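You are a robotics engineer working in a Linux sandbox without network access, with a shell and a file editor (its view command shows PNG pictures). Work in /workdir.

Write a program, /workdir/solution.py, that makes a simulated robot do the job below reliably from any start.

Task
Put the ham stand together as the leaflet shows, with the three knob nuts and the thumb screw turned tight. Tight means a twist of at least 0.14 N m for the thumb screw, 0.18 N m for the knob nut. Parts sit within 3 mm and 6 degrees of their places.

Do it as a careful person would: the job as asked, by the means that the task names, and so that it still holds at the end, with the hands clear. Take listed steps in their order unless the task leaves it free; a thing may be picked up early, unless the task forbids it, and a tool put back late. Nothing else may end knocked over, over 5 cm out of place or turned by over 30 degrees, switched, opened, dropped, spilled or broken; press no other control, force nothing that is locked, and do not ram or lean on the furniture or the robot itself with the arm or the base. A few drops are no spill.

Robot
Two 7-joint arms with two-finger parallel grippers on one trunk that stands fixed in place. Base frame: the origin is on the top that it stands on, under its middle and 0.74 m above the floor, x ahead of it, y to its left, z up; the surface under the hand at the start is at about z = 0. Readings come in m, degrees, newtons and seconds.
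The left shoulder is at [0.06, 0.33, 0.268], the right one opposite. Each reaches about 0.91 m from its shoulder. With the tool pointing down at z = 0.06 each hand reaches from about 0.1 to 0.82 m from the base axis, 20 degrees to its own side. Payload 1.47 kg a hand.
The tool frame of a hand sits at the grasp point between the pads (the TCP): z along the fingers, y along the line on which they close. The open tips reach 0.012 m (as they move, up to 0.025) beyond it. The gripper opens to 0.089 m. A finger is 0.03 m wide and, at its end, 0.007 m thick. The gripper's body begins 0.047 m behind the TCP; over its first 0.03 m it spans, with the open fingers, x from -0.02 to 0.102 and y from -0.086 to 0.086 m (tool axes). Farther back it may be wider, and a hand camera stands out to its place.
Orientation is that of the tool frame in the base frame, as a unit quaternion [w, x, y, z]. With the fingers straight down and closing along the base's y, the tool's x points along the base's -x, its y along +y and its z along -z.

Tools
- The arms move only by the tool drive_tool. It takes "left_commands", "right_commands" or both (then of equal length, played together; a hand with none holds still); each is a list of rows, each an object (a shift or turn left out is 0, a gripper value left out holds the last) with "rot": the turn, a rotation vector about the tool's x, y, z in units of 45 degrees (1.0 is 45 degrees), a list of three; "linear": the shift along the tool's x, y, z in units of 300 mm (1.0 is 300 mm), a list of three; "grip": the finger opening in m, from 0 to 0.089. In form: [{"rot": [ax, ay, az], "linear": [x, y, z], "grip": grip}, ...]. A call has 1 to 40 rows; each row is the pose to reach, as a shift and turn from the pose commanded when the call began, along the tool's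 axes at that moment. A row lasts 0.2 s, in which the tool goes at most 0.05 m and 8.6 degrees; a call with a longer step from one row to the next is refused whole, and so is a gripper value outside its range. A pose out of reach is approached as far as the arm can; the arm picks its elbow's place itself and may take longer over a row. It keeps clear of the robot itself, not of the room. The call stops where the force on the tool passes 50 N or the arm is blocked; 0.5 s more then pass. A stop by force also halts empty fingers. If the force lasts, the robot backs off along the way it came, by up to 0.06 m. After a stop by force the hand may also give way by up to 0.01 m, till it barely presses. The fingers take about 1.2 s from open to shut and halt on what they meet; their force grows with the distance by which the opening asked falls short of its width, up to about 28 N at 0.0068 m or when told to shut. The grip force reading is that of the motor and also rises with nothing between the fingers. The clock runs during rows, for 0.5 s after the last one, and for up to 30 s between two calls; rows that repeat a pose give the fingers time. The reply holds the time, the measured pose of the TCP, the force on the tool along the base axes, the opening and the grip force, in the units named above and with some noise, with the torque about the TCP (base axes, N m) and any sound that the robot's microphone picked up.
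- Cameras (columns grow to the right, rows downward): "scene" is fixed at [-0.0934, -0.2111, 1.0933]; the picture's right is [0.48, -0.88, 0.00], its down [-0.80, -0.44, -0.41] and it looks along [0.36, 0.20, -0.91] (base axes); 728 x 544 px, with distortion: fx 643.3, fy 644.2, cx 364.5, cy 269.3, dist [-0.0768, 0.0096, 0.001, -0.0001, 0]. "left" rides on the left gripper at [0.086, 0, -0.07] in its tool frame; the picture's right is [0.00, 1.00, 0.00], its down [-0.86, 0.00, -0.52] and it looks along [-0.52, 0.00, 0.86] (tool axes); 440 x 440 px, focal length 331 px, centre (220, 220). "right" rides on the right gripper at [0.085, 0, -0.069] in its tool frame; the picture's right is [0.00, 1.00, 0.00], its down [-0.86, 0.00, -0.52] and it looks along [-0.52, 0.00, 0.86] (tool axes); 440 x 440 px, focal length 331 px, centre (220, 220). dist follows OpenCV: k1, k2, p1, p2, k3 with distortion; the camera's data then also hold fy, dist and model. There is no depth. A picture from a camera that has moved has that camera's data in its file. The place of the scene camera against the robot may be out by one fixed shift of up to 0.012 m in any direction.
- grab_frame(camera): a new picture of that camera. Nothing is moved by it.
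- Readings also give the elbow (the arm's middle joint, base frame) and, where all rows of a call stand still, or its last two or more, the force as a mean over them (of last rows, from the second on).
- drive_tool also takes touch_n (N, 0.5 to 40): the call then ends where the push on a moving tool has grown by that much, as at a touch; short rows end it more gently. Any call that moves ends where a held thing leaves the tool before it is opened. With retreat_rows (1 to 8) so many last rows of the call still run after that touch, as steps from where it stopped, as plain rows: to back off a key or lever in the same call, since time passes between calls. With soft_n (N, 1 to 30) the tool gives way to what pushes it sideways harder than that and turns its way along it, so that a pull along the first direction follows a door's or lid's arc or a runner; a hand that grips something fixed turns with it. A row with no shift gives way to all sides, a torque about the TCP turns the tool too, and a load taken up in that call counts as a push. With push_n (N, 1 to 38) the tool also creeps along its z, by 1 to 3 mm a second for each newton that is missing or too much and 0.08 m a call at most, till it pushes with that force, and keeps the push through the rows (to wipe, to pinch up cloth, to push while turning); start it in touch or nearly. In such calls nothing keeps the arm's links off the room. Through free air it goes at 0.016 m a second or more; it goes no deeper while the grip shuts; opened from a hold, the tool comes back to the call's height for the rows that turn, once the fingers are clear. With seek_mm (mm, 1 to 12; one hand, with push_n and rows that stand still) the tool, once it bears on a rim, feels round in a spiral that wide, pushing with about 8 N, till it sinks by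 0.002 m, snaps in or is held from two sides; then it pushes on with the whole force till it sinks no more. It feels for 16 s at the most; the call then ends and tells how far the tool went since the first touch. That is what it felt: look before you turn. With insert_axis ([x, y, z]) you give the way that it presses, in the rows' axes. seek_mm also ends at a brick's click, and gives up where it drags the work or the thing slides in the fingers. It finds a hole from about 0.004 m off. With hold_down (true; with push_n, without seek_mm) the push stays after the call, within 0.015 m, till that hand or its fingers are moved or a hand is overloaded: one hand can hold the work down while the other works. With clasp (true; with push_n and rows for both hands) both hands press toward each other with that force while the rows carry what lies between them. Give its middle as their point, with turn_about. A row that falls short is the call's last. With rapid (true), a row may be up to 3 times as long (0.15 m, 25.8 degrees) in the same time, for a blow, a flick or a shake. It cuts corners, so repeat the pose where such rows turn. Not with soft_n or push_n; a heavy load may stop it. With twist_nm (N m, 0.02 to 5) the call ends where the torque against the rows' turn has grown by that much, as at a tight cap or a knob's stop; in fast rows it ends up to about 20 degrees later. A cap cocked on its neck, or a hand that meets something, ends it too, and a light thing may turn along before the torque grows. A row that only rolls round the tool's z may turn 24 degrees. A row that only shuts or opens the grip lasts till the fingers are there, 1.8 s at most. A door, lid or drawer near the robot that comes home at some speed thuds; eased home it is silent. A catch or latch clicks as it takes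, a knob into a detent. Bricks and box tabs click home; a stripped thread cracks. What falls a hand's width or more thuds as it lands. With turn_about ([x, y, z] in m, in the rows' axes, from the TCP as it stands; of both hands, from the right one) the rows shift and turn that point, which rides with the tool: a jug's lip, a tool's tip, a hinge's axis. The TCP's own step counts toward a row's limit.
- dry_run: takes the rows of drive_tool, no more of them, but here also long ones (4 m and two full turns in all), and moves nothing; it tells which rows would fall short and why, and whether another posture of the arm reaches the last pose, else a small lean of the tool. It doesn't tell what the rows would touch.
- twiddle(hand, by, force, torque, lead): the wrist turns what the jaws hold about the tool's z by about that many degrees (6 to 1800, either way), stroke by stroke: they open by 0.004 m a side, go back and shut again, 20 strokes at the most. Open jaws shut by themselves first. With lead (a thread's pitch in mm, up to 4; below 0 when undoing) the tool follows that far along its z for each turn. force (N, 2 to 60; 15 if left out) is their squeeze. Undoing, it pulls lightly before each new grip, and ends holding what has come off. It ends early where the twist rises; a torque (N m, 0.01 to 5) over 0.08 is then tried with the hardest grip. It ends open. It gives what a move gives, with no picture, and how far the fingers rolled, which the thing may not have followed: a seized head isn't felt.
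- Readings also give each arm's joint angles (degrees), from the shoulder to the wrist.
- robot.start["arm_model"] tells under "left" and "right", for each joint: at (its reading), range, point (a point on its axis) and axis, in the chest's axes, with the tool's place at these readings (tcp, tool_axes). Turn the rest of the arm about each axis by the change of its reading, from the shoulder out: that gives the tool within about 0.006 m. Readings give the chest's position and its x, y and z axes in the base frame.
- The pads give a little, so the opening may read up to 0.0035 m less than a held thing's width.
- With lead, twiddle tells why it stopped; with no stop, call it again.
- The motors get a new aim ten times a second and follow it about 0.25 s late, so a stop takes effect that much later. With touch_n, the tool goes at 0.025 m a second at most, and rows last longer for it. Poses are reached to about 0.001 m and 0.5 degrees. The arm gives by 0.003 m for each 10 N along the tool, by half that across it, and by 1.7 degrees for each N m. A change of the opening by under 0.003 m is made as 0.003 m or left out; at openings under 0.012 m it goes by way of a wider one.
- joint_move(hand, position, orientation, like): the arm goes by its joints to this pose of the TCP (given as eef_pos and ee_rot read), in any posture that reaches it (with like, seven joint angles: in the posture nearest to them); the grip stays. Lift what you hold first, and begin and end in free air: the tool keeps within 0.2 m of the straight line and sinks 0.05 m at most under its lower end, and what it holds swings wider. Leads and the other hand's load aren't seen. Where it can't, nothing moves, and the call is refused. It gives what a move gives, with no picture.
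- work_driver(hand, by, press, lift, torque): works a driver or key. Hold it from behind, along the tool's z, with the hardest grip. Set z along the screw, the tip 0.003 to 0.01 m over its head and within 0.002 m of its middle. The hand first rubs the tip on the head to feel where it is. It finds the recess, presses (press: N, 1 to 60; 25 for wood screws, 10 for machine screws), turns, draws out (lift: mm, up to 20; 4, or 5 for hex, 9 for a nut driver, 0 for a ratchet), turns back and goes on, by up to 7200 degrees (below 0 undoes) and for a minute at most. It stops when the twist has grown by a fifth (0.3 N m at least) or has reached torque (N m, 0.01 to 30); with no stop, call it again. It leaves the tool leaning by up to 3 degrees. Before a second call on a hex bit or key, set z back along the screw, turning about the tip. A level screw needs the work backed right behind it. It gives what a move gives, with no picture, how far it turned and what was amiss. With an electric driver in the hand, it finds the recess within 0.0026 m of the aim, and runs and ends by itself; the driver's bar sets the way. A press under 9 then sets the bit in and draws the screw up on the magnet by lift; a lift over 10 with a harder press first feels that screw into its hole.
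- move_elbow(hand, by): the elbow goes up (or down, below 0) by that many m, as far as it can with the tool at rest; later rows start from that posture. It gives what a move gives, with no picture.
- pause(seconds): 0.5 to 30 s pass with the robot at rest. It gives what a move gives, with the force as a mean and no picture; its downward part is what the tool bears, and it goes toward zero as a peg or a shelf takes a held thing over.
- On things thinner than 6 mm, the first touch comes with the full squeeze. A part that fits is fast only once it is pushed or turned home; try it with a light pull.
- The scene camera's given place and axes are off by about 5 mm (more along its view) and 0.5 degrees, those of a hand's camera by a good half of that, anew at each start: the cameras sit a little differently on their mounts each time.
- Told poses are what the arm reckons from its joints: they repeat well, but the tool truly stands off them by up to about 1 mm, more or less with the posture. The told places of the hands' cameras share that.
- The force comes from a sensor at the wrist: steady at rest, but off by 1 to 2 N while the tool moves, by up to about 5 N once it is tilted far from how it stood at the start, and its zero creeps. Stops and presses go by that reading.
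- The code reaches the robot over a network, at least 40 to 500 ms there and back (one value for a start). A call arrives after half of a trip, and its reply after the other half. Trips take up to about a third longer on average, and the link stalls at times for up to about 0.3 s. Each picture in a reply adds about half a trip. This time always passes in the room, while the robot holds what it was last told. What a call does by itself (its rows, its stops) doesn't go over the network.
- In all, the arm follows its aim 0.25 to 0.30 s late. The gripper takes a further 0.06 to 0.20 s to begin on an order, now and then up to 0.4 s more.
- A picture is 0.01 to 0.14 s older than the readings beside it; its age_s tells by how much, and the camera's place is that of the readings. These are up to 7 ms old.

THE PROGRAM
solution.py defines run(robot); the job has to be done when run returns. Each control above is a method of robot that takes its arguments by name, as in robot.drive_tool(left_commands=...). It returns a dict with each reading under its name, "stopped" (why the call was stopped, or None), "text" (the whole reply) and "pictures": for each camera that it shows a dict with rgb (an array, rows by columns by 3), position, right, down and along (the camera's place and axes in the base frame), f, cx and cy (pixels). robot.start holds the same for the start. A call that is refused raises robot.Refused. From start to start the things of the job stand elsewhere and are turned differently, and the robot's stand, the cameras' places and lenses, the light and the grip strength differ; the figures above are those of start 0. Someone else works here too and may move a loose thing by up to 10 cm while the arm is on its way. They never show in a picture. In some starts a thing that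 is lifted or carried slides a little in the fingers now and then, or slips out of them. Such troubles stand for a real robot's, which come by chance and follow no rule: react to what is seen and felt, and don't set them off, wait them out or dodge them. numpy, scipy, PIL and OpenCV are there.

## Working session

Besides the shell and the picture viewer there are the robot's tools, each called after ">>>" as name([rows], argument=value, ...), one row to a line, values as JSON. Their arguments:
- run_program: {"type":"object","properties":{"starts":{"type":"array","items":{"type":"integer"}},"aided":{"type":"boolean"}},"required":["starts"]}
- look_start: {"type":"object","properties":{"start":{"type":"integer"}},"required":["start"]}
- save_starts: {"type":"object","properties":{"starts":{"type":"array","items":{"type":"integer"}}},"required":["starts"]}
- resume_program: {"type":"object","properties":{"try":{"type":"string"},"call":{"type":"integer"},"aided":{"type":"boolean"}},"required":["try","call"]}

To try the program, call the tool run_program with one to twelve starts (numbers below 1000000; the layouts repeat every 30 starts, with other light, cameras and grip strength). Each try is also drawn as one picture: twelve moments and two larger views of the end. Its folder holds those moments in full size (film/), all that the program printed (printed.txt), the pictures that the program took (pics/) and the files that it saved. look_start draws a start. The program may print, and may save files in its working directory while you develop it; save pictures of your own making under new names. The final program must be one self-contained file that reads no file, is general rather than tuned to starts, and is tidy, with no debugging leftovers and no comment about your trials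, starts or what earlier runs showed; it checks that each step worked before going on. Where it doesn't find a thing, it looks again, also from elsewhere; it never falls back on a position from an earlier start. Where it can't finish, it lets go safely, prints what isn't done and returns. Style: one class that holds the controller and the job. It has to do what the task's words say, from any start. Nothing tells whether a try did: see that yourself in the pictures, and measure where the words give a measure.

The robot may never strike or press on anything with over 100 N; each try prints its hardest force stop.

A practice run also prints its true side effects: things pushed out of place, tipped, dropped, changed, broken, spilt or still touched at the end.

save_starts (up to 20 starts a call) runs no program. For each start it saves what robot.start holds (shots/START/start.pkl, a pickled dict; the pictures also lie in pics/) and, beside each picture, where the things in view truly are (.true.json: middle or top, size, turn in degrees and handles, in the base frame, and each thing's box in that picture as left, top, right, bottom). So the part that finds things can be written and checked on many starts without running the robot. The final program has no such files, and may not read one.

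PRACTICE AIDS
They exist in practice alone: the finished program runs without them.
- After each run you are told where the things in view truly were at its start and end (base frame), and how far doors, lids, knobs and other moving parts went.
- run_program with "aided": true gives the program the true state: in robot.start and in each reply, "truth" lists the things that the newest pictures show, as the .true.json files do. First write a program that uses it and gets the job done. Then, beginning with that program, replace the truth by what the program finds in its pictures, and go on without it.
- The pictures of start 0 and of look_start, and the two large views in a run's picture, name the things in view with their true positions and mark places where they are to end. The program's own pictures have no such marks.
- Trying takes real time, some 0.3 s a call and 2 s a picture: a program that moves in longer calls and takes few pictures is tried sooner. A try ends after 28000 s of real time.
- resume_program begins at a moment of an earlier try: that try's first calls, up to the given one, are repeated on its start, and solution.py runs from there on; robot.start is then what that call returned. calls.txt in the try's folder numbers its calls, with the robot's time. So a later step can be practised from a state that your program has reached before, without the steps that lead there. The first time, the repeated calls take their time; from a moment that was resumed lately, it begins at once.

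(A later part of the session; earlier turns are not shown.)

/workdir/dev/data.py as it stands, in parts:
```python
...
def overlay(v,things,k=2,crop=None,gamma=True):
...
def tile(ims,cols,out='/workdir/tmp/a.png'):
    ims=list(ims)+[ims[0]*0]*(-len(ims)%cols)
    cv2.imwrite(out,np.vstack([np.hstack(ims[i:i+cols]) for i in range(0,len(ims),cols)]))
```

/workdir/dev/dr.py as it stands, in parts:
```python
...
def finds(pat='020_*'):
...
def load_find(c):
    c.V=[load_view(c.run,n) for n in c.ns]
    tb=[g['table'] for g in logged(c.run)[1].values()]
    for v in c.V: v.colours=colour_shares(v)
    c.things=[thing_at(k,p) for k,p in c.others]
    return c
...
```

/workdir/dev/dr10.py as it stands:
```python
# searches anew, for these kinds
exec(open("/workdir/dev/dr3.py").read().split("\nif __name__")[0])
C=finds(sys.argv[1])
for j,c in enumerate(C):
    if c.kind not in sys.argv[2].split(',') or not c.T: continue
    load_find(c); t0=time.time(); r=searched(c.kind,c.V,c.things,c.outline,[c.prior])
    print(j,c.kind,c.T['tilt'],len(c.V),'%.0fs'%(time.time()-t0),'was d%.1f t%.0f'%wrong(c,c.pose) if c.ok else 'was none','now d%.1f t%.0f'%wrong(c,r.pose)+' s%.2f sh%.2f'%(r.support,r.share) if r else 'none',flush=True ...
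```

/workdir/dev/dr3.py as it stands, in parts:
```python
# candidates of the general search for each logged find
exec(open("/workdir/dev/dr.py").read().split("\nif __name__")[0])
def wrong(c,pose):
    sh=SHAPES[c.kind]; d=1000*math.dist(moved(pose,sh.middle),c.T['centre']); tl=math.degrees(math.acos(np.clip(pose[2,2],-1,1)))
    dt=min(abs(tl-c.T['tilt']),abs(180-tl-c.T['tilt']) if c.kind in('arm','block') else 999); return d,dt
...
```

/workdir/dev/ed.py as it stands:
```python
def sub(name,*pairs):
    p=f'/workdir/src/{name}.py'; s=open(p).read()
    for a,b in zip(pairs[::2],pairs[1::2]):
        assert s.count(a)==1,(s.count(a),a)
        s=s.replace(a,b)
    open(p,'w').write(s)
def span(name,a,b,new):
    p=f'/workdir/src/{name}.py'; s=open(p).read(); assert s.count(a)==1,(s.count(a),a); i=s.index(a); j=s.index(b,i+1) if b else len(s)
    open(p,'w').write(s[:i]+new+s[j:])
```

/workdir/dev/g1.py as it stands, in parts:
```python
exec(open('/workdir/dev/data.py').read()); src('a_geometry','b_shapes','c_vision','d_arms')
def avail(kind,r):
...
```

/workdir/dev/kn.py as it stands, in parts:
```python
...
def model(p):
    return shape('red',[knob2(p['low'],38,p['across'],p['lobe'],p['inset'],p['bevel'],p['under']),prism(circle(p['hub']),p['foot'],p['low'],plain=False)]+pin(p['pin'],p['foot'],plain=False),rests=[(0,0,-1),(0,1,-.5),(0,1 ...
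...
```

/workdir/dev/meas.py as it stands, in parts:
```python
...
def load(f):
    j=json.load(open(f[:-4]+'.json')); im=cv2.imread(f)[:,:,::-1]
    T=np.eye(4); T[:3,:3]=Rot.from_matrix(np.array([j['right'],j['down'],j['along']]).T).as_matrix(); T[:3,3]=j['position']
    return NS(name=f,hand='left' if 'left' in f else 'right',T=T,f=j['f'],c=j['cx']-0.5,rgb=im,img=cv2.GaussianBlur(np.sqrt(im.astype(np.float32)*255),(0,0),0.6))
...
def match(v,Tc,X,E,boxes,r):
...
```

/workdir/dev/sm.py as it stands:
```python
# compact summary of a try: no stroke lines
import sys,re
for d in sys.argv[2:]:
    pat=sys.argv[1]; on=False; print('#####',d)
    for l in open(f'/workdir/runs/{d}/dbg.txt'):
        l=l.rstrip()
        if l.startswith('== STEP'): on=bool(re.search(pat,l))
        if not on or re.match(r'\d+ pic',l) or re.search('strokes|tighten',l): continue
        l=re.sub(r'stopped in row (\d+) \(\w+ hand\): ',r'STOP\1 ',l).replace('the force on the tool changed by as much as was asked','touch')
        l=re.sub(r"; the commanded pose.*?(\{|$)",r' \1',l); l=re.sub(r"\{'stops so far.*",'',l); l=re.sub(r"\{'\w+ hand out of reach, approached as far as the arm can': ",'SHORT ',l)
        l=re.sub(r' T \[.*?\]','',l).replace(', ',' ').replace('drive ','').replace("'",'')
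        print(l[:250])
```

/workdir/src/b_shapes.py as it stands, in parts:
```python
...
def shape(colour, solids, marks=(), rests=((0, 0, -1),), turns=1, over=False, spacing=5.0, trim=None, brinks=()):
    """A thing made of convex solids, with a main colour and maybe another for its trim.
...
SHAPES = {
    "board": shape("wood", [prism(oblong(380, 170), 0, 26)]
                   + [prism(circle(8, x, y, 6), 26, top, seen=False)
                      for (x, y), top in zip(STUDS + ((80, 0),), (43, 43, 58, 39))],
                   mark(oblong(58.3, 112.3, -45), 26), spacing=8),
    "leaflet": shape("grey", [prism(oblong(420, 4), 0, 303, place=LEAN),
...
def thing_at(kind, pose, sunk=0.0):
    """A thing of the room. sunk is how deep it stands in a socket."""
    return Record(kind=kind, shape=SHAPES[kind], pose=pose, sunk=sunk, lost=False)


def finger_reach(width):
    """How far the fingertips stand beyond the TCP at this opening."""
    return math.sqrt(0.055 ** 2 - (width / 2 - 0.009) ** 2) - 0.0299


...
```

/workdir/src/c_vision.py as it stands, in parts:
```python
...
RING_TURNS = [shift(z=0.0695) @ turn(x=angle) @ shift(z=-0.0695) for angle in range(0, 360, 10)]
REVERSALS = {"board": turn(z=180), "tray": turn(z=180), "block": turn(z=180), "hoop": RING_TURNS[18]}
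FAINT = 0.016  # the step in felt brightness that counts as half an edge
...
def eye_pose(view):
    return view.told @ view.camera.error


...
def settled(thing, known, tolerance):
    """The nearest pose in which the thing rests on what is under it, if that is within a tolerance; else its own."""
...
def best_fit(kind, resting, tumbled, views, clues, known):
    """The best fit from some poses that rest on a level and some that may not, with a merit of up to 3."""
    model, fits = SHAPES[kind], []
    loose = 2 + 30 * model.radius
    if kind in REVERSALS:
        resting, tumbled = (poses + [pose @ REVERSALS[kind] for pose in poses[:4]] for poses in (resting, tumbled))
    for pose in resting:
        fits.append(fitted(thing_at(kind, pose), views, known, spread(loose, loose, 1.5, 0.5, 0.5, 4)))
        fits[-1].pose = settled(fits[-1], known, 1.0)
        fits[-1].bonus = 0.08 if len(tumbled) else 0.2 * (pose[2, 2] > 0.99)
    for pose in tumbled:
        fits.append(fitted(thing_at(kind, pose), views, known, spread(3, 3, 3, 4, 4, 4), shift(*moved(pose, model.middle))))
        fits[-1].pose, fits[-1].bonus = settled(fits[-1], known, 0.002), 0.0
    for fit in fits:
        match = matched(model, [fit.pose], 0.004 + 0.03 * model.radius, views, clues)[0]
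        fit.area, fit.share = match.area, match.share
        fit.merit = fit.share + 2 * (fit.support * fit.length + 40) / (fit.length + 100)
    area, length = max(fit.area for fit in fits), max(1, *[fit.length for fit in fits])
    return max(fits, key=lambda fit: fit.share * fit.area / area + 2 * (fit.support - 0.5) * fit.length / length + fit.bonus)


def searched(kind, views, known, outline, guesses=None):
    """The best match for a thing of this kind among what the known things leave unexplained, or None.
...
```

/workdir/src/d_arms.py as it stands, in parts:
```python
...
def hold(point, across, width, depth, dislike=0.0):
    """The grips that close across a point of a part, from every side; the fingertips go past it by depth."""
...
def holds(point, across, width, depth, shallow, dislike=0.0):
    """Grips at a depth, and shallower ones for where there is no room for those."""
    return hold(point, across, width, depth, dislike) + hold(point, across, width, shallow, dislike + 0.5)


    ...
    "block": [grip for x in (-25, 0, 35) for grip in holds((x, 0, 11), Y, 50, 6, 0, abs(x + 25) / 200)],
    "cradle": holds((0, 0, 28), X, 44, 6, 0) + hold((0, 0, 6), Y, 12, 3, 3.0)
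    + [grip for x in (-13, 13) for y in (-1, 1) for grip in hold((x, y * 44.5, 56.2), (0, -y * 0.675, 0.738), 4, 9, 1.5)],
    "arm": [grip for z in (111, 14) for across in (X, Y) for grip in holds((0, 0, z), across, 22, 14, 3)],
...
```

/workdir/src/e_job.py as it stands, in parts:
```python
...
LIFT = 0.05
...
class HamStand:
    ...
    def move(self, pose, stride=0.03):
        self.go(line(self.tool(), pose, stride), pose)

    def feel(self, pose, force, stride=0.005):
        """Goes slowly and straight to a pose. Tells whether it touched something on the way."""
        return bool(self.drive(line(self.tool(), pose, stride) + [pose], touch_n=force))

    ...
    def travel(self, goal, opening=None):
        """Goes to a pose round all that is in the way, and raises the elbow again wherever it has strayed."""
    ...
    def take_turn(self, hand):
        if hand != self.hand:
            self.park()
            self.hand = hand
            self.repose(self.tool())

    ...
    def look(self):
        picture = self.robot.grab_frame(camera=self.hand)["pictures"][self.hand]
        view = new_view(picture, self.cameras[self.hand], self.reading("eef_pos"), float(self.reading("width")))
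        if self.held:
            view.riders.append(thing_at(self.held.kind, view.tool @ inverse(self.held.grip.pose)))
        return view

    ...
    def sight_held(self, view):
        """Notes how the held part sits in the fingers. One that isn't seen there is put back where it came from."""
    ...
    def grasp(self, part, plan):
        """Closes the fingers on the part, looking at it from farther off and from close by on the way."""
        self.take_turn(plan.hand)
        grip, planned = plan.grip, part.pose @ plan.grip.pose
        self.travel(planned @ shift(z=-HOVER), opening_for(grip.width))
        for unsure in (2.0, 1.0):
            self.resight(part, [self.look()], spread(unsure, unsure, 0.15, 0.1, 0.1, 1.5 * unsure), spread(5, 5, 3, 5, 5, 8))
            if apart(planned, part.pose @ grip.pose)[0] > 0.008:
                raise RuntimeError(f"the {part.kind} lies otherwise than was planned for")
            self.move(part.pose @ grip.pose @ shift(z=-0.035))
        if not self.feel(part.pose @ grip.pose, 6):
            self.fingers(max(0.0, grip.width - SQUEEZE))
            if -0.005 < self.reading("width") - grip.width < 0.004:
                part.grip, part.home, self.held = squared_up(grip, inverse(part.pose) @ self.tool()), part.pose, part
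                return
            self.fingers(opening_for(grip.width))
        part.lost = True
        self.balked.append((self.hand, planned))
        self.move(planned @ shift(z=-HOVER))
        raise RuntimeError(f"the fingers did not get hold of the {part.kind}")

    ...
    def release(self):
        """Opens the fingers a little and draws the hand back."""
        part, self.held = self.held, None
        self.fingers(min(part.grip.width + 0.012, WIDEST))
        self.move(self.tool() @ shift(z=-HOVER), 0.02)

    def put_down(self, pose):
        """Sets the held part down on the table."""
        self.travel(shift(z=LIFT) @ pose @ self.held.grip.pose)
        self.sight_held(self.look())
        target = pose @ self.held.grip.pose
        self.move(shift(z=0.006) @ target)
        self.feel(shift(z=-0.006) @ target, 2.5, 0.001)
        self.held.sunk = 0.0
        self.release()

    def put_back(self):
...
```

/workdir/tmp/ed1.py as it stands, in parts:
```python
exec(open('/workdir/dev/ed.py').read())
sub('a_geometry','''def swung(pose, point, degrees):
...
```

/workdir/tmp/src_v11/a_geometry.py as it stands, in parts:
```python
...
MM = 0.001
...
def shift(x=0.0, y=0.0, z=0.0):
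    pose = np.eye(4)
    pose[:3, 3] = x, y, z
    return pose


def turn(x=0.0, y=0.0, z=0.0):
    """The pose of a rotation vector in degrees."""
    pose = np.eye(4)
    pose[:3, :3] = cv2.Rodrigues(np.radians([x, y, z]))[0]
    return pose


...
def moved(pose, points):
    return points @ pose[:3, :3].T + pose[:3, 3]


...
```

```bash
cd /workdir; python3 dev/sm.py "swivel" 030_start336 | cut -c1-200 | head -90
```

```text
##### 030_start336
== STEP swivel cradle after call 48
-- grasp cradle right lean 15 > 36 w 0.044
49 104s travel<grasp r 17  [45.3 106.2 123.6] y60.3 F [0.1 0.1 0.2] w 0.0601 0.1 j [-4 18 144]
   fit 8 cradle  0.78/0.83 L685 [1.1 -0.1 -0.1] 0.2d err [-0.3 -0.2 -0.6] yaw-0 tilt 0/0
51 106s move<grasp r 3  [52.5 116.5 80.1] y60.5 F [-0.8 0.0 3.7] w 0.0605 1.1 j [5 16 144]
   fit 9 cradle  0.11/0.16 L881 NONE
!! TROUBLE the cradle is not where it was
== STEP swivel cradle after call 52
-- find 10 cradle [60.0 128.0 -0.0]
53 110s travel<vantage r 15  [203.8 181.1 228.8] y20.1 F [0.1 -0.1 0.0] w 0.0889 0.0 j [12 7 102]
55 116s travel<vantage r 18  [98.6 124.8 441.1] y109.9 F [0.4 -0.1 0.0] w 0.0889 0.0 j [0 17 81]
56 120s travel<vantage r 18  [12.7 109.8 230.0] y-159.8 F [0.2 -0.1 0.3] w 0.0889 0.0 j [-6 24 122]
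58 125s travel<vantage r 17  [105.7 77.5 232.8] y76.2 F [0.2 0.2 0.2] w 0.0889 0.0 j [-12 22 128]
59 129s travel<vantage r 16  [177.4 28.4 230.5] y-39.8 F [0.1 0.1 0.0] w 0.0889 0.1 j [-21 29 135]
60 130s joint travel<vantage r 0  [177.3 28.7 230.4] y-39.6 F [0.3 -0.1 0.3] w 0.0889 0.0 j [-18 1 135]
   found True [-14.0 144.0 30.0] err [-0.4 0.0 -0.5] yaw-0 tilt 180/180
-- grasp cradle right lean 30 > 60 w 0.012
62 146s travel<grasp r 8  [30.5 117.5 143.0] y-32.6 F [0.1 -0.1 0.2] w 0.0279 0.1 j [-3 4 140]
   fit 11 cradle  0.78/0.79 L673 [-0.3 0.7 0.1] 0.1d err [-0.7 0.7 -0.4] yaw-0 tilt 180/180
64 148s move<grasp r 3  [8.7 129.2 104.0] y-32.5 F [0.3 0.1 -0.2] w 0.0279 0.0 j [4 6 140]
   fit 12 cradle  0.77/0.77 L841 [0.3 -0.2 0.2] 0.0d err [-0.4 0.6 -0.2] yaw-0 tilt 180/180
66 150s move<grasp r 2  [9.9 130.1 105.3] y-32.0 F [-0.1 0.0 0.0] w 0.0279 0.0 j [4 6 139]
67 153s feel<grasp r 9 {touch_n: 6} [-5.4 137.9 74.6] y-32.5 F [0.2 0.0 0.3] w 0.0279 0.1 j [10 8 138]
68 154s fingers<grasp r 1  [-5.4 137.8 74.4] y-32.5 F [0.2 0.17 0.31] w 0.0121 27.4 j [10 8 138]
69 156s move<pick r 5  [-4.5 137.9 124.3] y-32.5 F [0.3 0.0 -1.3] w 0.0121 27.3 j [2 7 138]
70 160s travel<put_down r 17  [224.3 115.4 187.1] y63.0 F [0.0 -0.1 -1.7] w 0.0121 27.7 j [12 -13 115]
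71 164s travel<put_down r 17  [407.8 -30.8 82.9] y150.2 F [0.0 -0.1 -1.7] w 0.0121 27.5 j [40 -14 97]
   fit 13 cradle held 0.23/0.30 L906 NONE
73 169s travel<put_down r 17  [223.2 116.8 188.2] y63.1 F [0.1 -0.1 -1.4] w 0.0121 28.2 j [12 -12 115]
74 174s travel<put_down r 17  [-4.2 137.6 124.8] y-32.2 F [0.1 0.0 -1.5] w 0.0121 28.1 j [3 8 138]
75 177s feel<put_down r 12 {touch_n: 3} [-5.3 139.0 76.7] y-32.5 F [0.6 0.1 -0.2] w 0.0121 27.8 j [10 4 137] STOP12 touch 
76 178s fingers<release r 1  [-5.3 139.0 76.7] y-32.5 F [0.18 0.12 -0.04] w 0.024 0.1 j [10 4 137]
77 180s move<release r 5  [29.4 117.5 145.6] y-32.6 F [0.0 0.0 -0.1] w 0.024 0.0 j [-3 1 141]
!! TROUBLE the cradle is not seen in the fingers
== STEP swivel cradle after call 77
-- find 14 cradle [-15.0 145.0 64.0]
78 182s travel<vantage r 8  [139.7 145.6 230.6] y0.0 F [0.3 0.3 0.1] w 0.0889 0.1 j [2 0 114]
80 187s travel<vantage r 14  [83.1 66.8 520.2] y45.3 F [0.5 0.1 0.0] w 0.0889 0.2 j [-4 7 71]
81 190s travel<vantage r 14  [-7.4 66.9 519.7] y142.4 F [0.2 0.1 0.0] w 0.0889 0.1 j [-3 14 70]
82 194s travel<vantage r 13  [-64.0 143.5 230.4] y179.8 F [0.2 0.4 0.3] w 0.0889 0.1 j [4 9 112]
84 200s travel<vantage r 19  [33.7 101.5 365.1] y66.2 F [0.1 0.3 -0.1] w 0.0889 0.1 j [-8 4 104]
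85 204s travel<vantage r 18  [103.1 45.5 230.4] y-40.1 F [0.2 0.0 0.1] w 0.0889 0.1 j [-18 7 134]
   found True [-53.0 167.0 30.0] err [-0.7 0.7 -0.5] yaw0 tilt 180/180
-- grasp cradle left lean 45 > 45 w 0.012
87 218s travel<park r 15  [447.0 -334.6 408.6] y-62.7 F [0.2 0.0 0.0] w 0.0889 0.0 j [-9 -39 93]
88 220s joint travel<park r 0  [446.4 -335.0 407.7] y-63.0 F [0.2 0.1 0.2] w 0.0889 0.0 j [-7 0 93]
89 224s travel<park r 15  [85.8 -629.4 555.3] y-84.8 F [0.1 0.3 0.0] w 0.0889 0.1 j [5 -45 52]
90 226s joint travel<park r 0  [85.6 -629.3 555.0] y-85.0 F [0.1 0.2 0.2] w 0.0889 0.2 j [4 -6 52]
91 228s joint park<grasp r 0  [68.1 -621.4 563.0] y-83.8 F [0.2 -0.2 0.2] w 0.0889 0.1 j [3 44 52]
92 229s joint grasp<pick l 0  [67.8 621.3 563.6] y83.8 F [-0.2 -0.2 -0.2] w 0.0889 0.0 j [2 18 52]
93 233s travel<grasp l 14  [345.8 274.0 381.6] y11.7 F [-1.1 -0.3 0.2] w 0.0279 0.1 j [-24 53 104]
94 235s joint travel<grasp l 0  [346.0 273.6 382.0] y11.7 F [-0.6 -0.5 -0.6] w 0.0279 0.0 j [-12 0 105]
95 239s travel<grasp l 14  [7.6 129.2 127.5] y-31.9 F [0.0 -0.6 -0.3] w 0.0279 0.1 j [-20 43 155]
96 241s joint travel<grasp l 0  [8.4 128.2 127.2] y-32.0 F [-0.4 -0.2 -0.3] w 0.0279 0.1 j [-15 1 156]
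   fit 15 cradle  0.81/0.81 L737 [1.1 -0.5 0.1] 0.2d err [0.5 0.2 -0.4] yaw-0 tilt 180/180
98 243s move<grasp l 3  [-16.8 144.8 95.0] y-32.0 F [0.0 -0.3 0.4] w 0.0279 0.1 j [-14 4 161]
   fit 16 cradle  0.72/0.72 L895 [0.0 -0.1 0.1] 0.0d err [0.5 0.1 -0.3] yaw-0 tilt 180/180
100 244s move<grasp l 2  [-18.1 145.2 96.1] y-32.0 F [0.2 -0.3 0.0] w 0.0279 0.0 j [-14 4 161]
101 247s feel<grasp l 8 {touch_n: 6} [-38.4 157.3 69.9] y-32.5 F [0.2 -0.3 0.0] w 0.0279 0.1 j [-12 7 165]
102 248s fingers<grasp l 1  [-38.0 156.7 70.8] y-32.4 F [0.35 -0.27 1.37] w 0.0121 28.0 j [-12 6 165]
103 250s move<pick l 5  [-37.3 157.1 120.3] y-32.4 F [-0.1 -0.3 -2.1] w 0.0121 27.5 j [-23 6 164]
104 253s travel<put_down l 11  [191.4 27.3 166.2] y14.1 F [0.0 0.2 -1.8] w 0.0121 28.3 j [3 8 123]
105 256s travel<put_down l 11  [439.7 -45.3 87.3] y59.8 F [0.6 0.8 -1.6] w 0.0121 27.7 j [39 -7 91]
   fit 17 cradle held 0.37/0.32 L1052 NONE
107 260s travel<put_down l 11  [191.9 27.7 167.7] y13.8 F [0.1 0.6 -2.2] w 0.0121 27.7 j [4 8 123]
108 263s travel<put_down l 11  [-37.5 157.1 119.5] y-32.1 F [-0.3 -0.2 -1.9] w 0.0121 27.7 j [-23 7 164]
109 266s feel<put_down l 12 {touch_n: 3} [-37.3 156.3 68.7] y-31.9 F [-0.4 -0.9 0.7] w 0.0121 27.6 j [-11 9 165]
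110 267s fingers<release l 1  [-37.8 157.3 67.9] y-31.9 F [-0.17 -0.33 0.0] w 0.024 0.1 j [-11 9 165]  {heard: thud}
111 269s move<release l 6  [10.1 127.1 125.0] y-31.9 F [-0.3 -0.1 -0.2] w 0.024 0.1 j [-15 4 155]
!! TROUBLE the cradle is not seen in the fingers
== STEP swivel cradle after call 111
-- find 18 cradle [-51.0 165.0 59.0]
112 272s travel<vantage l 7  [67.3 65.3 230.2] y-40.2 F [-0.1 -0.3 0.4] w 0.0889 0.1 j [-44 14 152]
!! TROUBLE there is no free way for the left hand
== STEP swivel cradle after call 113
-- find 19 cradle [-51.0 165.0 59.0]
114 274s travel<vantage l 2  [67.4 66.0 230.1] y-40.2 F [0.0 -0.2 0.2] w 0.0889 0.0 j [-44 14 152]
116 279s travel<vantage l 18  [-31.0 98.0 560.8] y-110.0 F [-0.3 0.1 0.1] w 0.0889 0.1 j [-25 12 81]
117 283s travel<vantage l 18  [-99.7 163.5 228.8] y-179.8 F [-0.4 -0.2 -0.1] w 0.0889 0.2 j [-54 16 156]
119 288s travel<vantage l 17  [-48.4 167.5 322.2] y-80.0 F [-0.4 -0.4 0.2] w 0.0889 0.0 j [-65 22 142]
120 293s travel<vantage l 16  [-4.8 182.2 231.0] y20.1 F [0.0 -0.3 -0.1] w 0.0889 0.1 j [-77 22 162]
122 310s travel<vantage l 19  [-3.8 435.7 380.1] y79.8 F [-0.3 -0.1 -0.2] w 0.0889 0.0 j [-94 -8 126]
124 314s travel<vantage l 14  [206.5 491.2 412.2] y26.5 F [-0.3 -0.3 -0.2] w 0.0889 0.1 j [-82 -22 115]
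125 318s travel<vantage l 14  [355.8 191.5 414.7] y-26.7 F [-0.2 -0.1 0.3] w 0.0889 0.0 j [-59 -42 107]
126 321s joint travel<vantage l 0  [355.8 191.2 413.8] y-26.7 F [-0.3 0.3 -0.1] w 0.0889 0.0 j [-26 0 112]
127 324s travel<vantage l 14  [-4.7 -105.1 381.9] y-80.0 F [0.2 0.1 -0.1] w 0.0889 0.1 j [-9 42 99]
128 326s joint travel<vantage l 0  [-3.9 -105.1 380.4] y-80.0 F [-0.7 -0.2 0.2] w 0.0889 0.0 j [-7 4 99]
130 331s travel<vantage l 16  [206.8 259.3 380.8] y19.9 F [0.0 -0.4 -0.2] w 0.0889 0.0 j [-61 -11 134]
132 350s travel l 12  [244.6 10.5 452.5] y-60.1 F [0.0 0.0 0.1] w 0.0889 0.0 j [-38 -17 119]Traceback (most recent call last):
  File "/workdir/dev/sm.py", line 12, in <module>
    print(l[:250])
    ~~~~~^^^^^^^^^
BrokenPipeError: [Errno 32] Broken pipe
```

View /workdir/runs/030_start336/film.png

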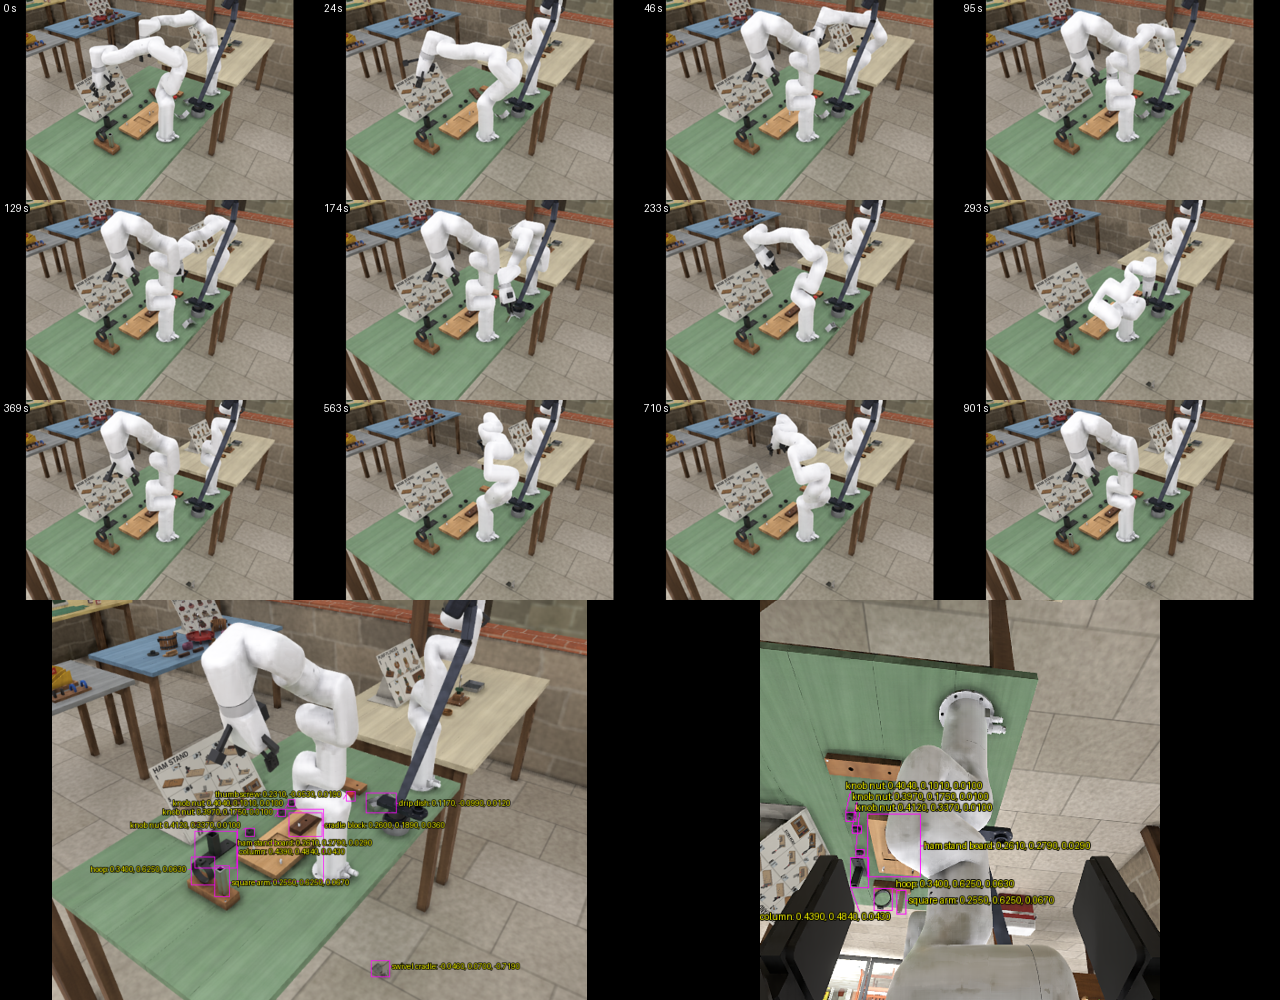

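```bash
cd /workdir; export OMP_NUM_THREADS=1 OPENBLAS_NUM_THREADS=1; python3 dev/fv.py 3 440 1 030_start336:8:n 030_start336:9:p 030_start336:13:p 030_start336:17:p 030_start336:12:n 030_start336:16:n; python3 - <<'E'
import pickle
from types import SimpleNamespace
V,F=pickle.load(open('/workdir/runs/030_start336/fits.pkl','rb'))
for n in sorted(V):
    if 40<n<62: print(n,[(t['centre'],t['yaw'],t['tilt']) for t in V[n]['truth'] if 'swivel' in t['name']])
E
```

```text
45 [([0.06, 0.128, 0.031], -29.0, 0)]
48 [([0.06, 0.128, 0.031], -29.0, 0)]
50 [([0.06, 0.128, 0.031], -29.0, 0)]
52 [([-0.006, 0.138, 0.038], 152.0, 157)]
54 [([-0.014, 0.144, 0.031], 148.0, 180)]
57 [([-0.014, 0.144, 0.031], 148.0, 180)]
61 [([-0.014, 0.144, 0.031], 148.0, 180)]
```

View /workdir/tmp/a.png

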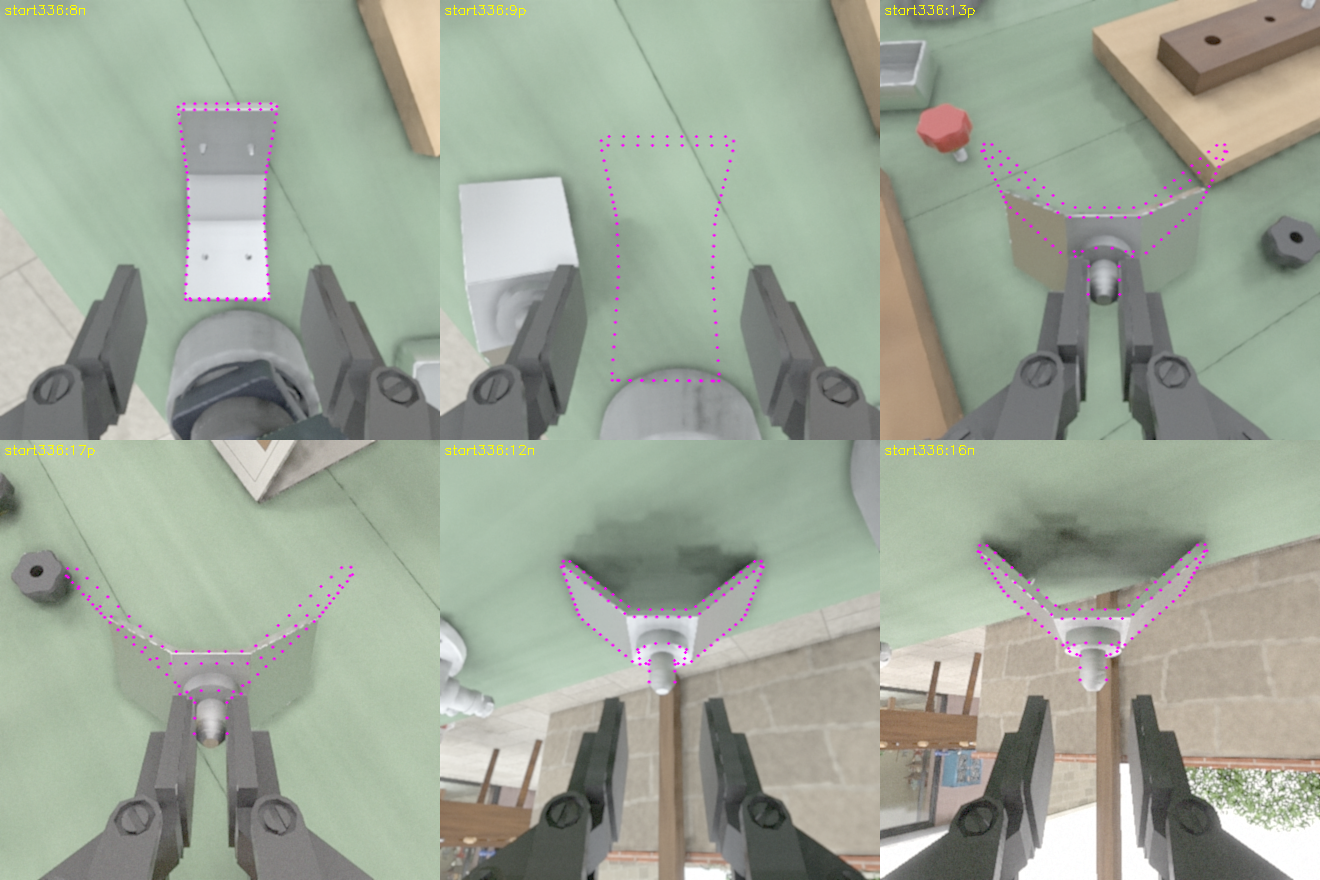

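```bash
cd /workdir; cat > dev/mv.py <<'E'
# first 'not where it was' of a part that had not been touched: at which look, and how far it had gone
import glob,re
for f in sorted(glob.glob('/workdir/runs/0[123]*/dbg.txt')):
    L=open(f).read().splitlines(); seen=set()
    for i,l in enumerate(L):
        m=re.match(r'-- grasp (\w+)',l)
        if not m: continue
        k=m.group(1); first=k not in seen or k=='nut'; seen.add(k)
        fits=0
        for j in range(i+1,min(i+40,len(L))):
            if L[j].startswith('   fit'): fits+=1
            if 'fingers<grasp' in L[j] or L[j].startswith('== STEP'): break
            if L[j].startswith('!! TROUBLE') and re.search('not where|otherwise|get hold',L[j]) and first:
                mv=[x for x in L[i:j] if 'grasp' in x and ' F ' in x][-1]
                nx=[x for x in L[j:j+40] if x.startswith(('-- find','   found'))][:2]
                print(f[14:-8],l[9:],'| look',fits,L[j][11:36],re.search(r'F \[.*?\]',mv).group(0),[re.search(r'\[.*?\]',x).group(0).replace('.0','') for x in nx if '[' in x])
E
python3 dev/mv.py | cut -c1-200
```

```text
013_start2 nut right lean 7 > 0 w 0.031 | look 2 the nut is not where it w F [0.0, 0.3, -0.3] []
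013_start2 nut right lean 11 > 1 w 0.031 | look 1 the nut is not where it w F [0.2, 0.4, -0.3] []
013_start2 nut right lean 11 > 1 w 0.031 | look 1 the nut is not where it w F [0.0, 0.3, -0.4] []
013_start6 nut right lean 0 > 0 w 0.031 | look 2 the nut is not where it w F [0.7, 0.1, 0.3] []
014_start61 nut right lean 0 > 0 w 0.031 | look 2 the nut is not where it w F [0.4, -0.1, 0.0] []
018_start115 column left lean 15 > 15 w 0.03 | look 2 the column is not where i F [0.5, -0.1, 0.2] []
018_start94 nut right lean 0 > 0 w 0.031 | look 2 the nut is not where it w F [-0.3, 0.0, 0.0] []
018_start97 nut left lean 0 > 0 w 0.031 | look 2 the nut is not where it w F [-0.6, 0.6, 0.6] []
020_start141 nut right lean 0 > 0 w 0.031 | look 2 the nut is not where it w F [0.0, -0.6, 0.4] ['[419, 102, 0]', '[408, 28, 10]']
022_start150 nut left lean 43 > 17 w 0.031 | look 2 the fingers did not get h F [0.0, -0.1, 1.1] ['[375, 378, 15]', '[384, 378, 15]']
022_start150 nut left lean 43 > 17 w 0.031 | look 2 the fingers did not get h F [-0.1, 0.0, 0.9] ['[376, 382, 14]', '[384, 379, 16]']
022_start150 nut right lean 44 > 60 w 0.031 | look 2 the fingers did not get h F [-0.4, 0.3, -0.7] ['[374, 380, 16]', '[383, 379, 16]']
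022_start151 nut left lean 15 > 15 w 0.031 | look 2 the nut is not where it w F [0.0, 0.2, -0.5] ['[320, -351, 26]', '[320, -350, 38]']
022_start152 column left lean 0 > 0 w 0.03 | look 2 the column is not where i F [0.0, -0.2, -0.3] ['[508, 341, -0]', '[427, 342, 42]']
022_start155 nut right lean 0 > 0 w 0.031 | look 2 the nut is not where it w F [-0.1, -0.3, 0.0] ['[439, 55, 0]', '[458, 114, 10]']
022_start157 nut right lean 0 > 0 w 0.031 | look 1 the nut is not where it w F [0.0, -0.4, -0.1] ['[261, 259, 26]', '[257, 265, 32]']
022_start162 nut right lean 7 > 0 w 0.031 | look 2 the fingers did not get h F [0.0, 0.2, 0.2] ['[283, 182, 14]', '[283, 182, 23]']
022_start162 nut left lean 19 > 2 w 0.031 | look 1 the nut is not where it w F [0.5, 0.6, -0.9] ['[433, 201, 11]', '[385, 59, 10]']
022_start162 nut right lean 60 > 33 w 0.031 | look 2 the fingers did not get h F [0.1, 0.5, 0.2] ['[385, 58, 19]', '[385, 59, 10]']
022_start162 nut left lean 45 > 47 w 0.031 | look 2 the fingers did not get h F [1.5, 1.3, -0.6] ['[385, 58, 19]', '[430, 198, 11]']
022_start162 nut left lean 51 > 30 w 0.031 | look 1 the nut is not where it w F [1.6, 1.2, 0.2] ['[430, 207, 10]', '[385, 58, 9]']
022_start162 nut right lean 45 > 47 w 0.031 | look 2 the fingers did not get h F [0.0, 0.9, 0.3] ['[385, 59, 19]', '[385, 58, 10]']
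022_start162 nut right lean 15 > 15 w 0.031 | look 2 the fingers did not get h F [-0.1, 0.9, -0.1] ['[385, 58, 19]', '[385, 58, 10]']
022_start174 nut right lean 1 > 15 w 0.031 | look 1 the nut is not where it w F [0.0, 0.2, -0.1] ['[256, 106, 12]', '[254, 101, 22]']
023_start187 block left lean 0 > 0 w 0.05 | look 2 the block is not where it F [-0.3, 0.3, 0.4] ['[464, 36, 0]', '[428, -16, 10]']
023_start195 column left lean 30 > 30 w 0.03 | look 2 the column is not where i F [1.6, 1.5, 3.4] ['[65, 486, -0]', '[97, 497, 42]']
023_start208 column right lean 0 > 0 w 0.03 | look 2 the column is not where i F [0.3, 0.4, -0.5] ['[614, -209, -0]', '[667, -257, 42]']
024_start217 block right lean 0 > 0 w 0.05 | look 2 the block is not where it F [0.2, 0.0, -0.1] ['[465, 36, 0]', '[457, -58, 10]']
024_start228 dish right lean 0 > 0 w 0.055600000000000004 | look 2 the dish is not where it  F [0.4, 0.0, 0.1] ['[383, -85, -1]', '[435, -59, 12]']
024_start235 block right lean 0 > 0 w 0.05 | look 2 the block is not where it F [0.0, -0.3, 0.1] ['[213, -33, 0]', '[312, -45, 10]']
024_start237 nut left lean 0 > 0 w 0.031 | look 2 the nut is not where it w F [0.2, -0.1, 0.1] ['[331, -63, 0]', '[384, -16, 10]']
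024_start239 block left lean 0 > 0 w 0.05 | look 2 the block is not where it F [0.0, -0.1, -0.2] ['[174, -201, 0]', '[247, -162, 10]']
029_start308 nut right lean 63 > 30 w 0.031 | look 1 the nut is not where it w F [0.3, -0.7, 0.6] ['[53, 6, 78]']
029_start312 column left lean 0 > 0 w 0.03 | look 2 the column is not where i F [0.0, -0.3, 0.1] ['[302, 440, -0]', '[351, 392, 42]']
030_start336 cradle right lean 15 > 36 w 0.044 | look 2 the cradle is not where i F [-0.8, 0.0, 3.7] ['[60, 128, -0]', '[-14, 144, 30]']
```

```bash
cd /workdir; export OMP_NUM_THREADS=1 OPENBLAS_NUM_THREADS=1; python3 - <<'E'
exec(open('dev/ed.py').read())
sub('d_arms','''holds((0, 0, 28), X, 44, 6, 0) + hold((0, 0, 6), Y, 12, 3, 3.0)
''','''holds((0, 0, 28), X, 44, 6, 0)
''')
sub('c_vision','''"block": turn(z=180), "hoop": RING_TURNS[18]}''','''"block": turn(z=180), "hoop": RING_TURNS[18],
             "dish": shift(z=0.024) @ turn(y=180)}''')
sub('e_job','''        self.travel(shift(z=LIFT) @ pose @ self.held.grip.pose)
        self.sight_held(self.look())
        target = pose @ self.held.grip.pose
        self.move(shift(z=0.006) @ target)
        self.feel(shift(z=-0.006) @ target, 2.5, 0.001)
        self.held.sunk = 0.0
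        self.release()
''','''        self.travel(shift(z=LIFT) @ pose @ self.held.grip.pose)
        self.held.home, self.held.sunk = pose, 0.0
        self.sight_held(self.look())
        target = pose @ self.held.grip.pose
        self.move(shift(z=0.006) @ target)
        self.feel(shift(z=-0.006) @ target, 2.5, 0.001)
        self.release()
''',
'''        """Closes the fingers on the part, looking at it from farther off and from close by on the way."""
        self.take_turn(plan.hand)
        grip, planned = plan.grip, part.pose @ plan.grip.pose
''','''        """Closes the fingers on the part, looking at it from farther off and from just above its top on the way."""
        self.take_turn(plan.hand)
        grip, planned = plan.grip, part.pose @ plan.grip.pose
        depth = moved(part.pose, part.shape.corners)[:, 2].max() - (planned @ shift(z=finger_reach(grip.width)))[2, 3]
        near = np.clip((depth + 0.01) / -planned[2, 2], 0.035, 0.055)
''',
'''self.move(part.pose @ grip.pose @ shift(z=-0.035))''','''self.move(part.pose @ grip.pose @ shift(z=-near))''')
E
python3 dev/dr10.py '029_*' dish > tmp/h.txt & python3 dev/dr10.py '030_*' dish > tmp/d.txt; wait; cat tmp/h.txt tmp/d.txt
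```

```text
8 dish 15 3 13s was d1.2 t0 now d1.2 t0 s0.88 sh0.95
9 dish 0 3 13s was d1.2 t0 now d1.2 t0 s0.88 sh0.98
17 dish 90 3 12s was d2.2 t0 now d0.5 t0 s0.77 sh0.97
18 dish 90 3 10s was d8.7 t0 now d1.4 t0 s0.76 sh0.93
19 dish 90 3 13s was d24.5 t67 now d24.5 t67 s0.76 sh0.67
20 dish 90 3 12s was d3.4 t0 now d1.5 t0 s0.76 sh0.88
21 dish 90 3 7s was d7.0 t0 now d2.2 t0 s0.76 sh0.91
89 dish 166 3 14s was d0.9 t1 now d0.9 t1 s0.85 sh0.95
124 dish 0 3 14s was d0.4 t0 now d0.4 t0 s0.85 sh0.96
125 dish 26 3 12s was d0.5 t0 now d0.5 t0 s0.89 sh0.88
6 dish 90 3 9s was d5.5 t2 now d5.5 t2 s0.78 sh0.89
7 dish 6 3 13s was d0.5 t0 now d0.5 t0 s0.89 sh0.97
11 dish 90 3 13s was d3.1 t0 now d3.1 t0 s0.69 sh0.93
12 dish 0 3 13s was d0.7 t0 now d0.7 t0 s0.74 sh0.97
16 dish 90 3 12s was d0.8 t0 now d0.8 t0 s0.61 sh0.96
24 dish 90 3 12s was d1.3 t0 now d1.3 t0 s0.72 sh0.88
25 dish 7 3 13s was d1.6 t0 now d1.6 t0 s0.88 sh0.97
26 dish 10 3 14s was d1.3 t1 now d1.3 t1 s0.88 sh0.98
27 dish 0 3 14s was d0.2 t0 now d0.2 t0 s0.88 sh0.96
31 dish 90 3 13s was d3.5 t0 now d3.5 t0 s0.77 sh0.96
35 dish 0 3 13s was d0.7 t0 now d0.7 t0 s0.94 sh0.89
39 dish 90 3 12s was d3.6 t0 now d3.6 t0 s0.68 sh0.90
40 dish 6 3 12s was d1.0 t0 now d1.0 t0 s0.86 sh0.97
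```

```bash
cd /workdir; export OMP_NUM_THREADS=1 OPENBLAS_NUM_THREADS=1; cat > dev/dr11.py <<'E'
exec(open("/workdir/dev/dr3.py").read().split("\nif __name__")[0])
C=finds(sys.argv[1]); ims=[]
for j in map(int,sys.argv[2:]):
    c=load_find(C[j]); t=thing_at(c.kind,c.pose); print(j,c.T['centre'],c.T['yaw'],np.round(moved(c.pose,t.shape.middle),4),[np.round(eye_pose(v)[:3,3],2).tolist() for v in c.V])
    for v in c.V:
        a=overlay(v,[t],2,(moved(c.pose,t.shape.middle),200)).copy(); cv2.putText(a,str(j),(3,12),0,.5,(0,255,255)); ims.append(a)
tile(ims,3)
E
python3 dev/dr11.py '030_*' 6 11 31
```

```text
6 [0.277, -0.22, 0.028] 150.0 [ 0.2803 -0.2222  0.0242] [[0.05, -0.14, 0.3], [0.16, -0.02, 0.3], [0.1, -0.07, 0.3]]
11 [0.455, -0.191, 0.028] -1.0 [ 0.4563 -0.1913  0.0252] [[0.22, -0.19, 0.3], [0.33, -0.23, 0.3], [0.28, -0.04, 0.3]]
31 [0.461, -0.098, 0.055] -180.0 [ 0.4602 -0.0982  0.0516] [[0.56, -0.01, 0.3], [0.28, 0.05, 0.3], [0.5, 0.14, 0.3]]
```

View /workdir/tmp/a.png

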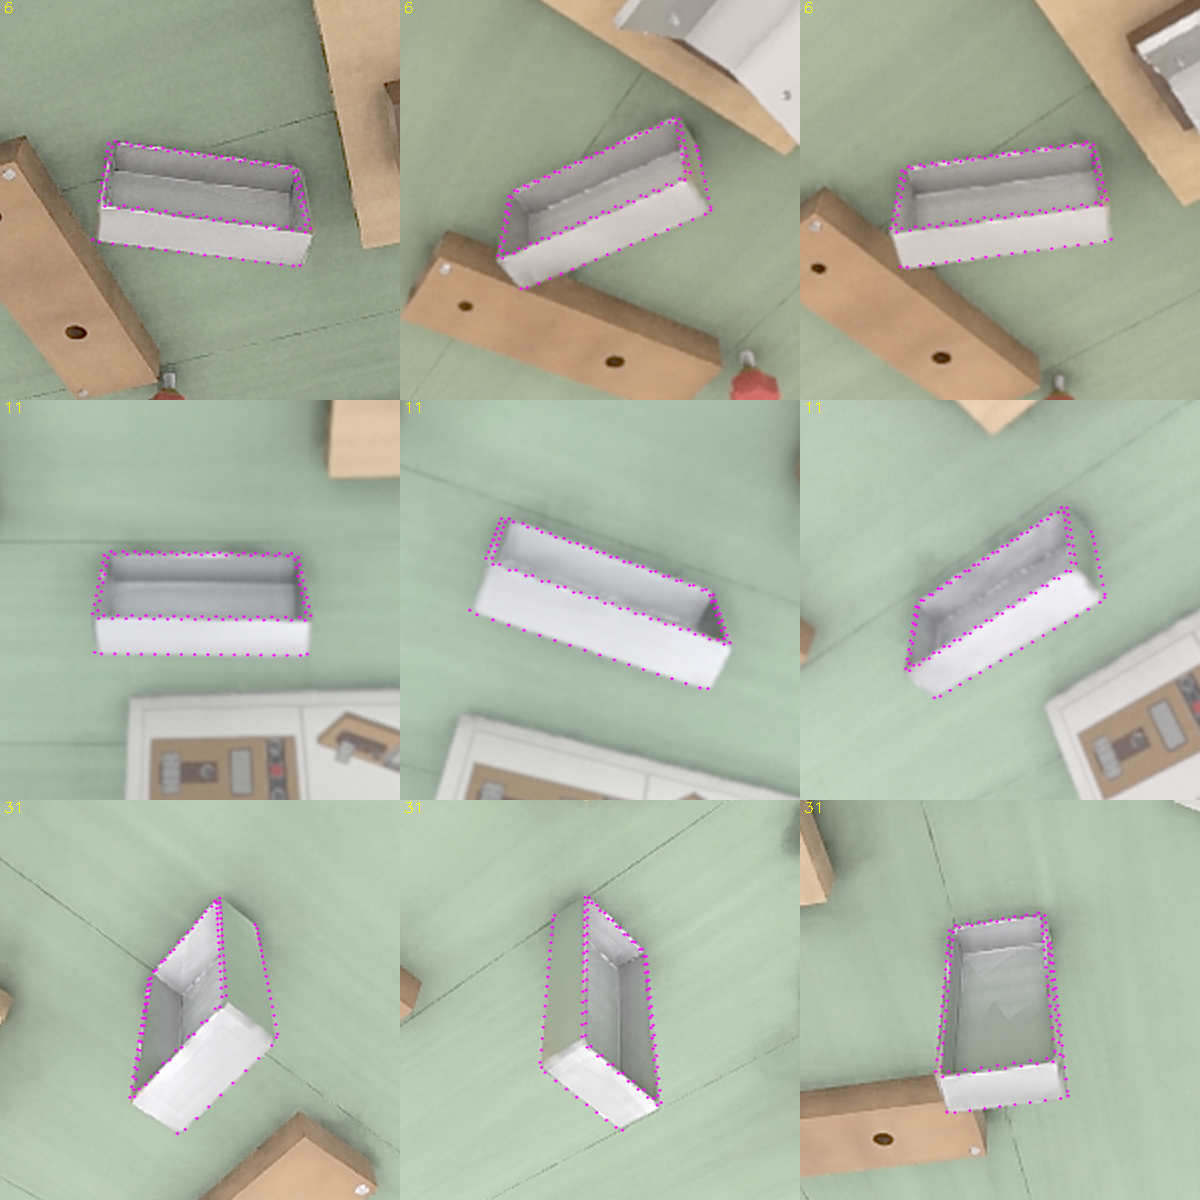

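```bash
cd /workdir; export OMP_NUM_THREADS=1 OPENBLAS_NUM_THREADS=1; python3 - <<'E'
exec(open('dev/ed.py').read())
sub('c_vision','''"block": turn(z=180), "hoop": RING_TURNS[18],
             "dish": shift(z=0.024) @ turn(y=180)}''','''"block": turn(z=180), "hoop": RING_TURNS[18]}''',
'''        fits[-1].pose, fits[-1].bonus = settled(fits[-1], known, 0.002), 0.0
''','''        fits[-1].pose = settled(fits[-1], known, 0.002)
        fits[-1].bonus = 60 * min(0.0, moved(fits[-1].pose, model.corners)[:, 2].min() + MM)  # nothing sinks into the table
''')
E
cat > dev/dr12.py <<'E'
exec(open("/workdir/dev/dr3.py").read().split("\nif __name__")[0])
C=finds(sys.argv[1])
for j,c in enumerate(C):
    if not c.ok or not c.T or moved(c.pose,SHAPES[c.kind].corners)[:,2].min()>-.001: continue
    load_find(c); t0=time.time(); r=searched(c.kind,c.V,c.things,c.outline,[c.prior])
    print(j,c.kind,c.T['tilt'],len(c.V),'low %.1f'%(1000*moved(c.pose,SHAPES[c.kind].corners)[:,2].min()),'was d%.1f t%.0f'%wrong(c,c.pose) if c.ok else 'was none','now d%.1f t%.0f'%wrong(c,r.pose)+' s%.2f sh%.2f'%(r.support,r.share) if r else 'none',flush=True)
E
python3 dev/dr12.py '029_*' > tmp/h.txt & python3 dev/dr12.py '030_*' > tmp/d.txt; wait; cat tmp/h.txt; echo; cat tmp/d.txt
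```

```text
6 dish 90 3 low -5.1 was d5.5 t2 now d5.5 t2 s0.78 sh0.89
8 cradle 51 3 low -2.0 was d0.8 t0 now d0.8 t0 s0.76 sh0.94
11 dish 90 3 low -3.3 was d3.1 t0 now d3.1 t0 s0.69 sh0.93
13 cradle 51 3 low -2.1 was d0.6 t0 now d0.6 t0 s0.80 sh0.95
20 cradle 51 3 low -2.1 was d753.6 t129 none
31 dish 90 3 low -3.5 was d3.5 t0 now d3.5 t0 s0.77 sh0.96Traceback (most recent call last):
  File "/workdir/dev/dr12.py", line 5, in <module>
    load_find(c); t0=time.time(); r=searched(c.kind,c.V,c.things,c.outline,[c.prior])
                                    ~~~~~~~~^^^^^^^^^^^^^^^^^^^^^^^^^^^^^^^^^^^^^^^^^
  File "/workdir/src/c_vision.py", line 417, in searched
    return best_fit(kind, [], best.pose @ RING_TURNS, views, clues, known) if best and kind == "hoop" else best
           ~~~~~~~~^^^^^^^^^^^^^^^^^^^^^^^^^^^^^^^^^^^^^^^^^^^^^^^^^^^^^^^
  File "/workdir/src/c_vision.py", line 385, in best_fit
    resting, tumbled = (poses + [pose @ REVERSALS[kind] for pose in poses[:4]] for poses in (resting, tumbled))
    ^^^^^^^^^^^^^^^^
  File "/workdir/src/c_vision.py", line 385, in <genexpr>
    resting, tumbled = (poses + [pose @ REVERSALS[kind] for pose in poses[:4]] for poses in (resting, tumbled))
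                        ~~~~~~^~~~~~~~~~~~~~~~~~~~~~~~~~~~~~~~~~~~~~~~~~~~~~~~
ValueError: operands could not be broadcast together with shapes (36,4,4) (4,4,4) 
```

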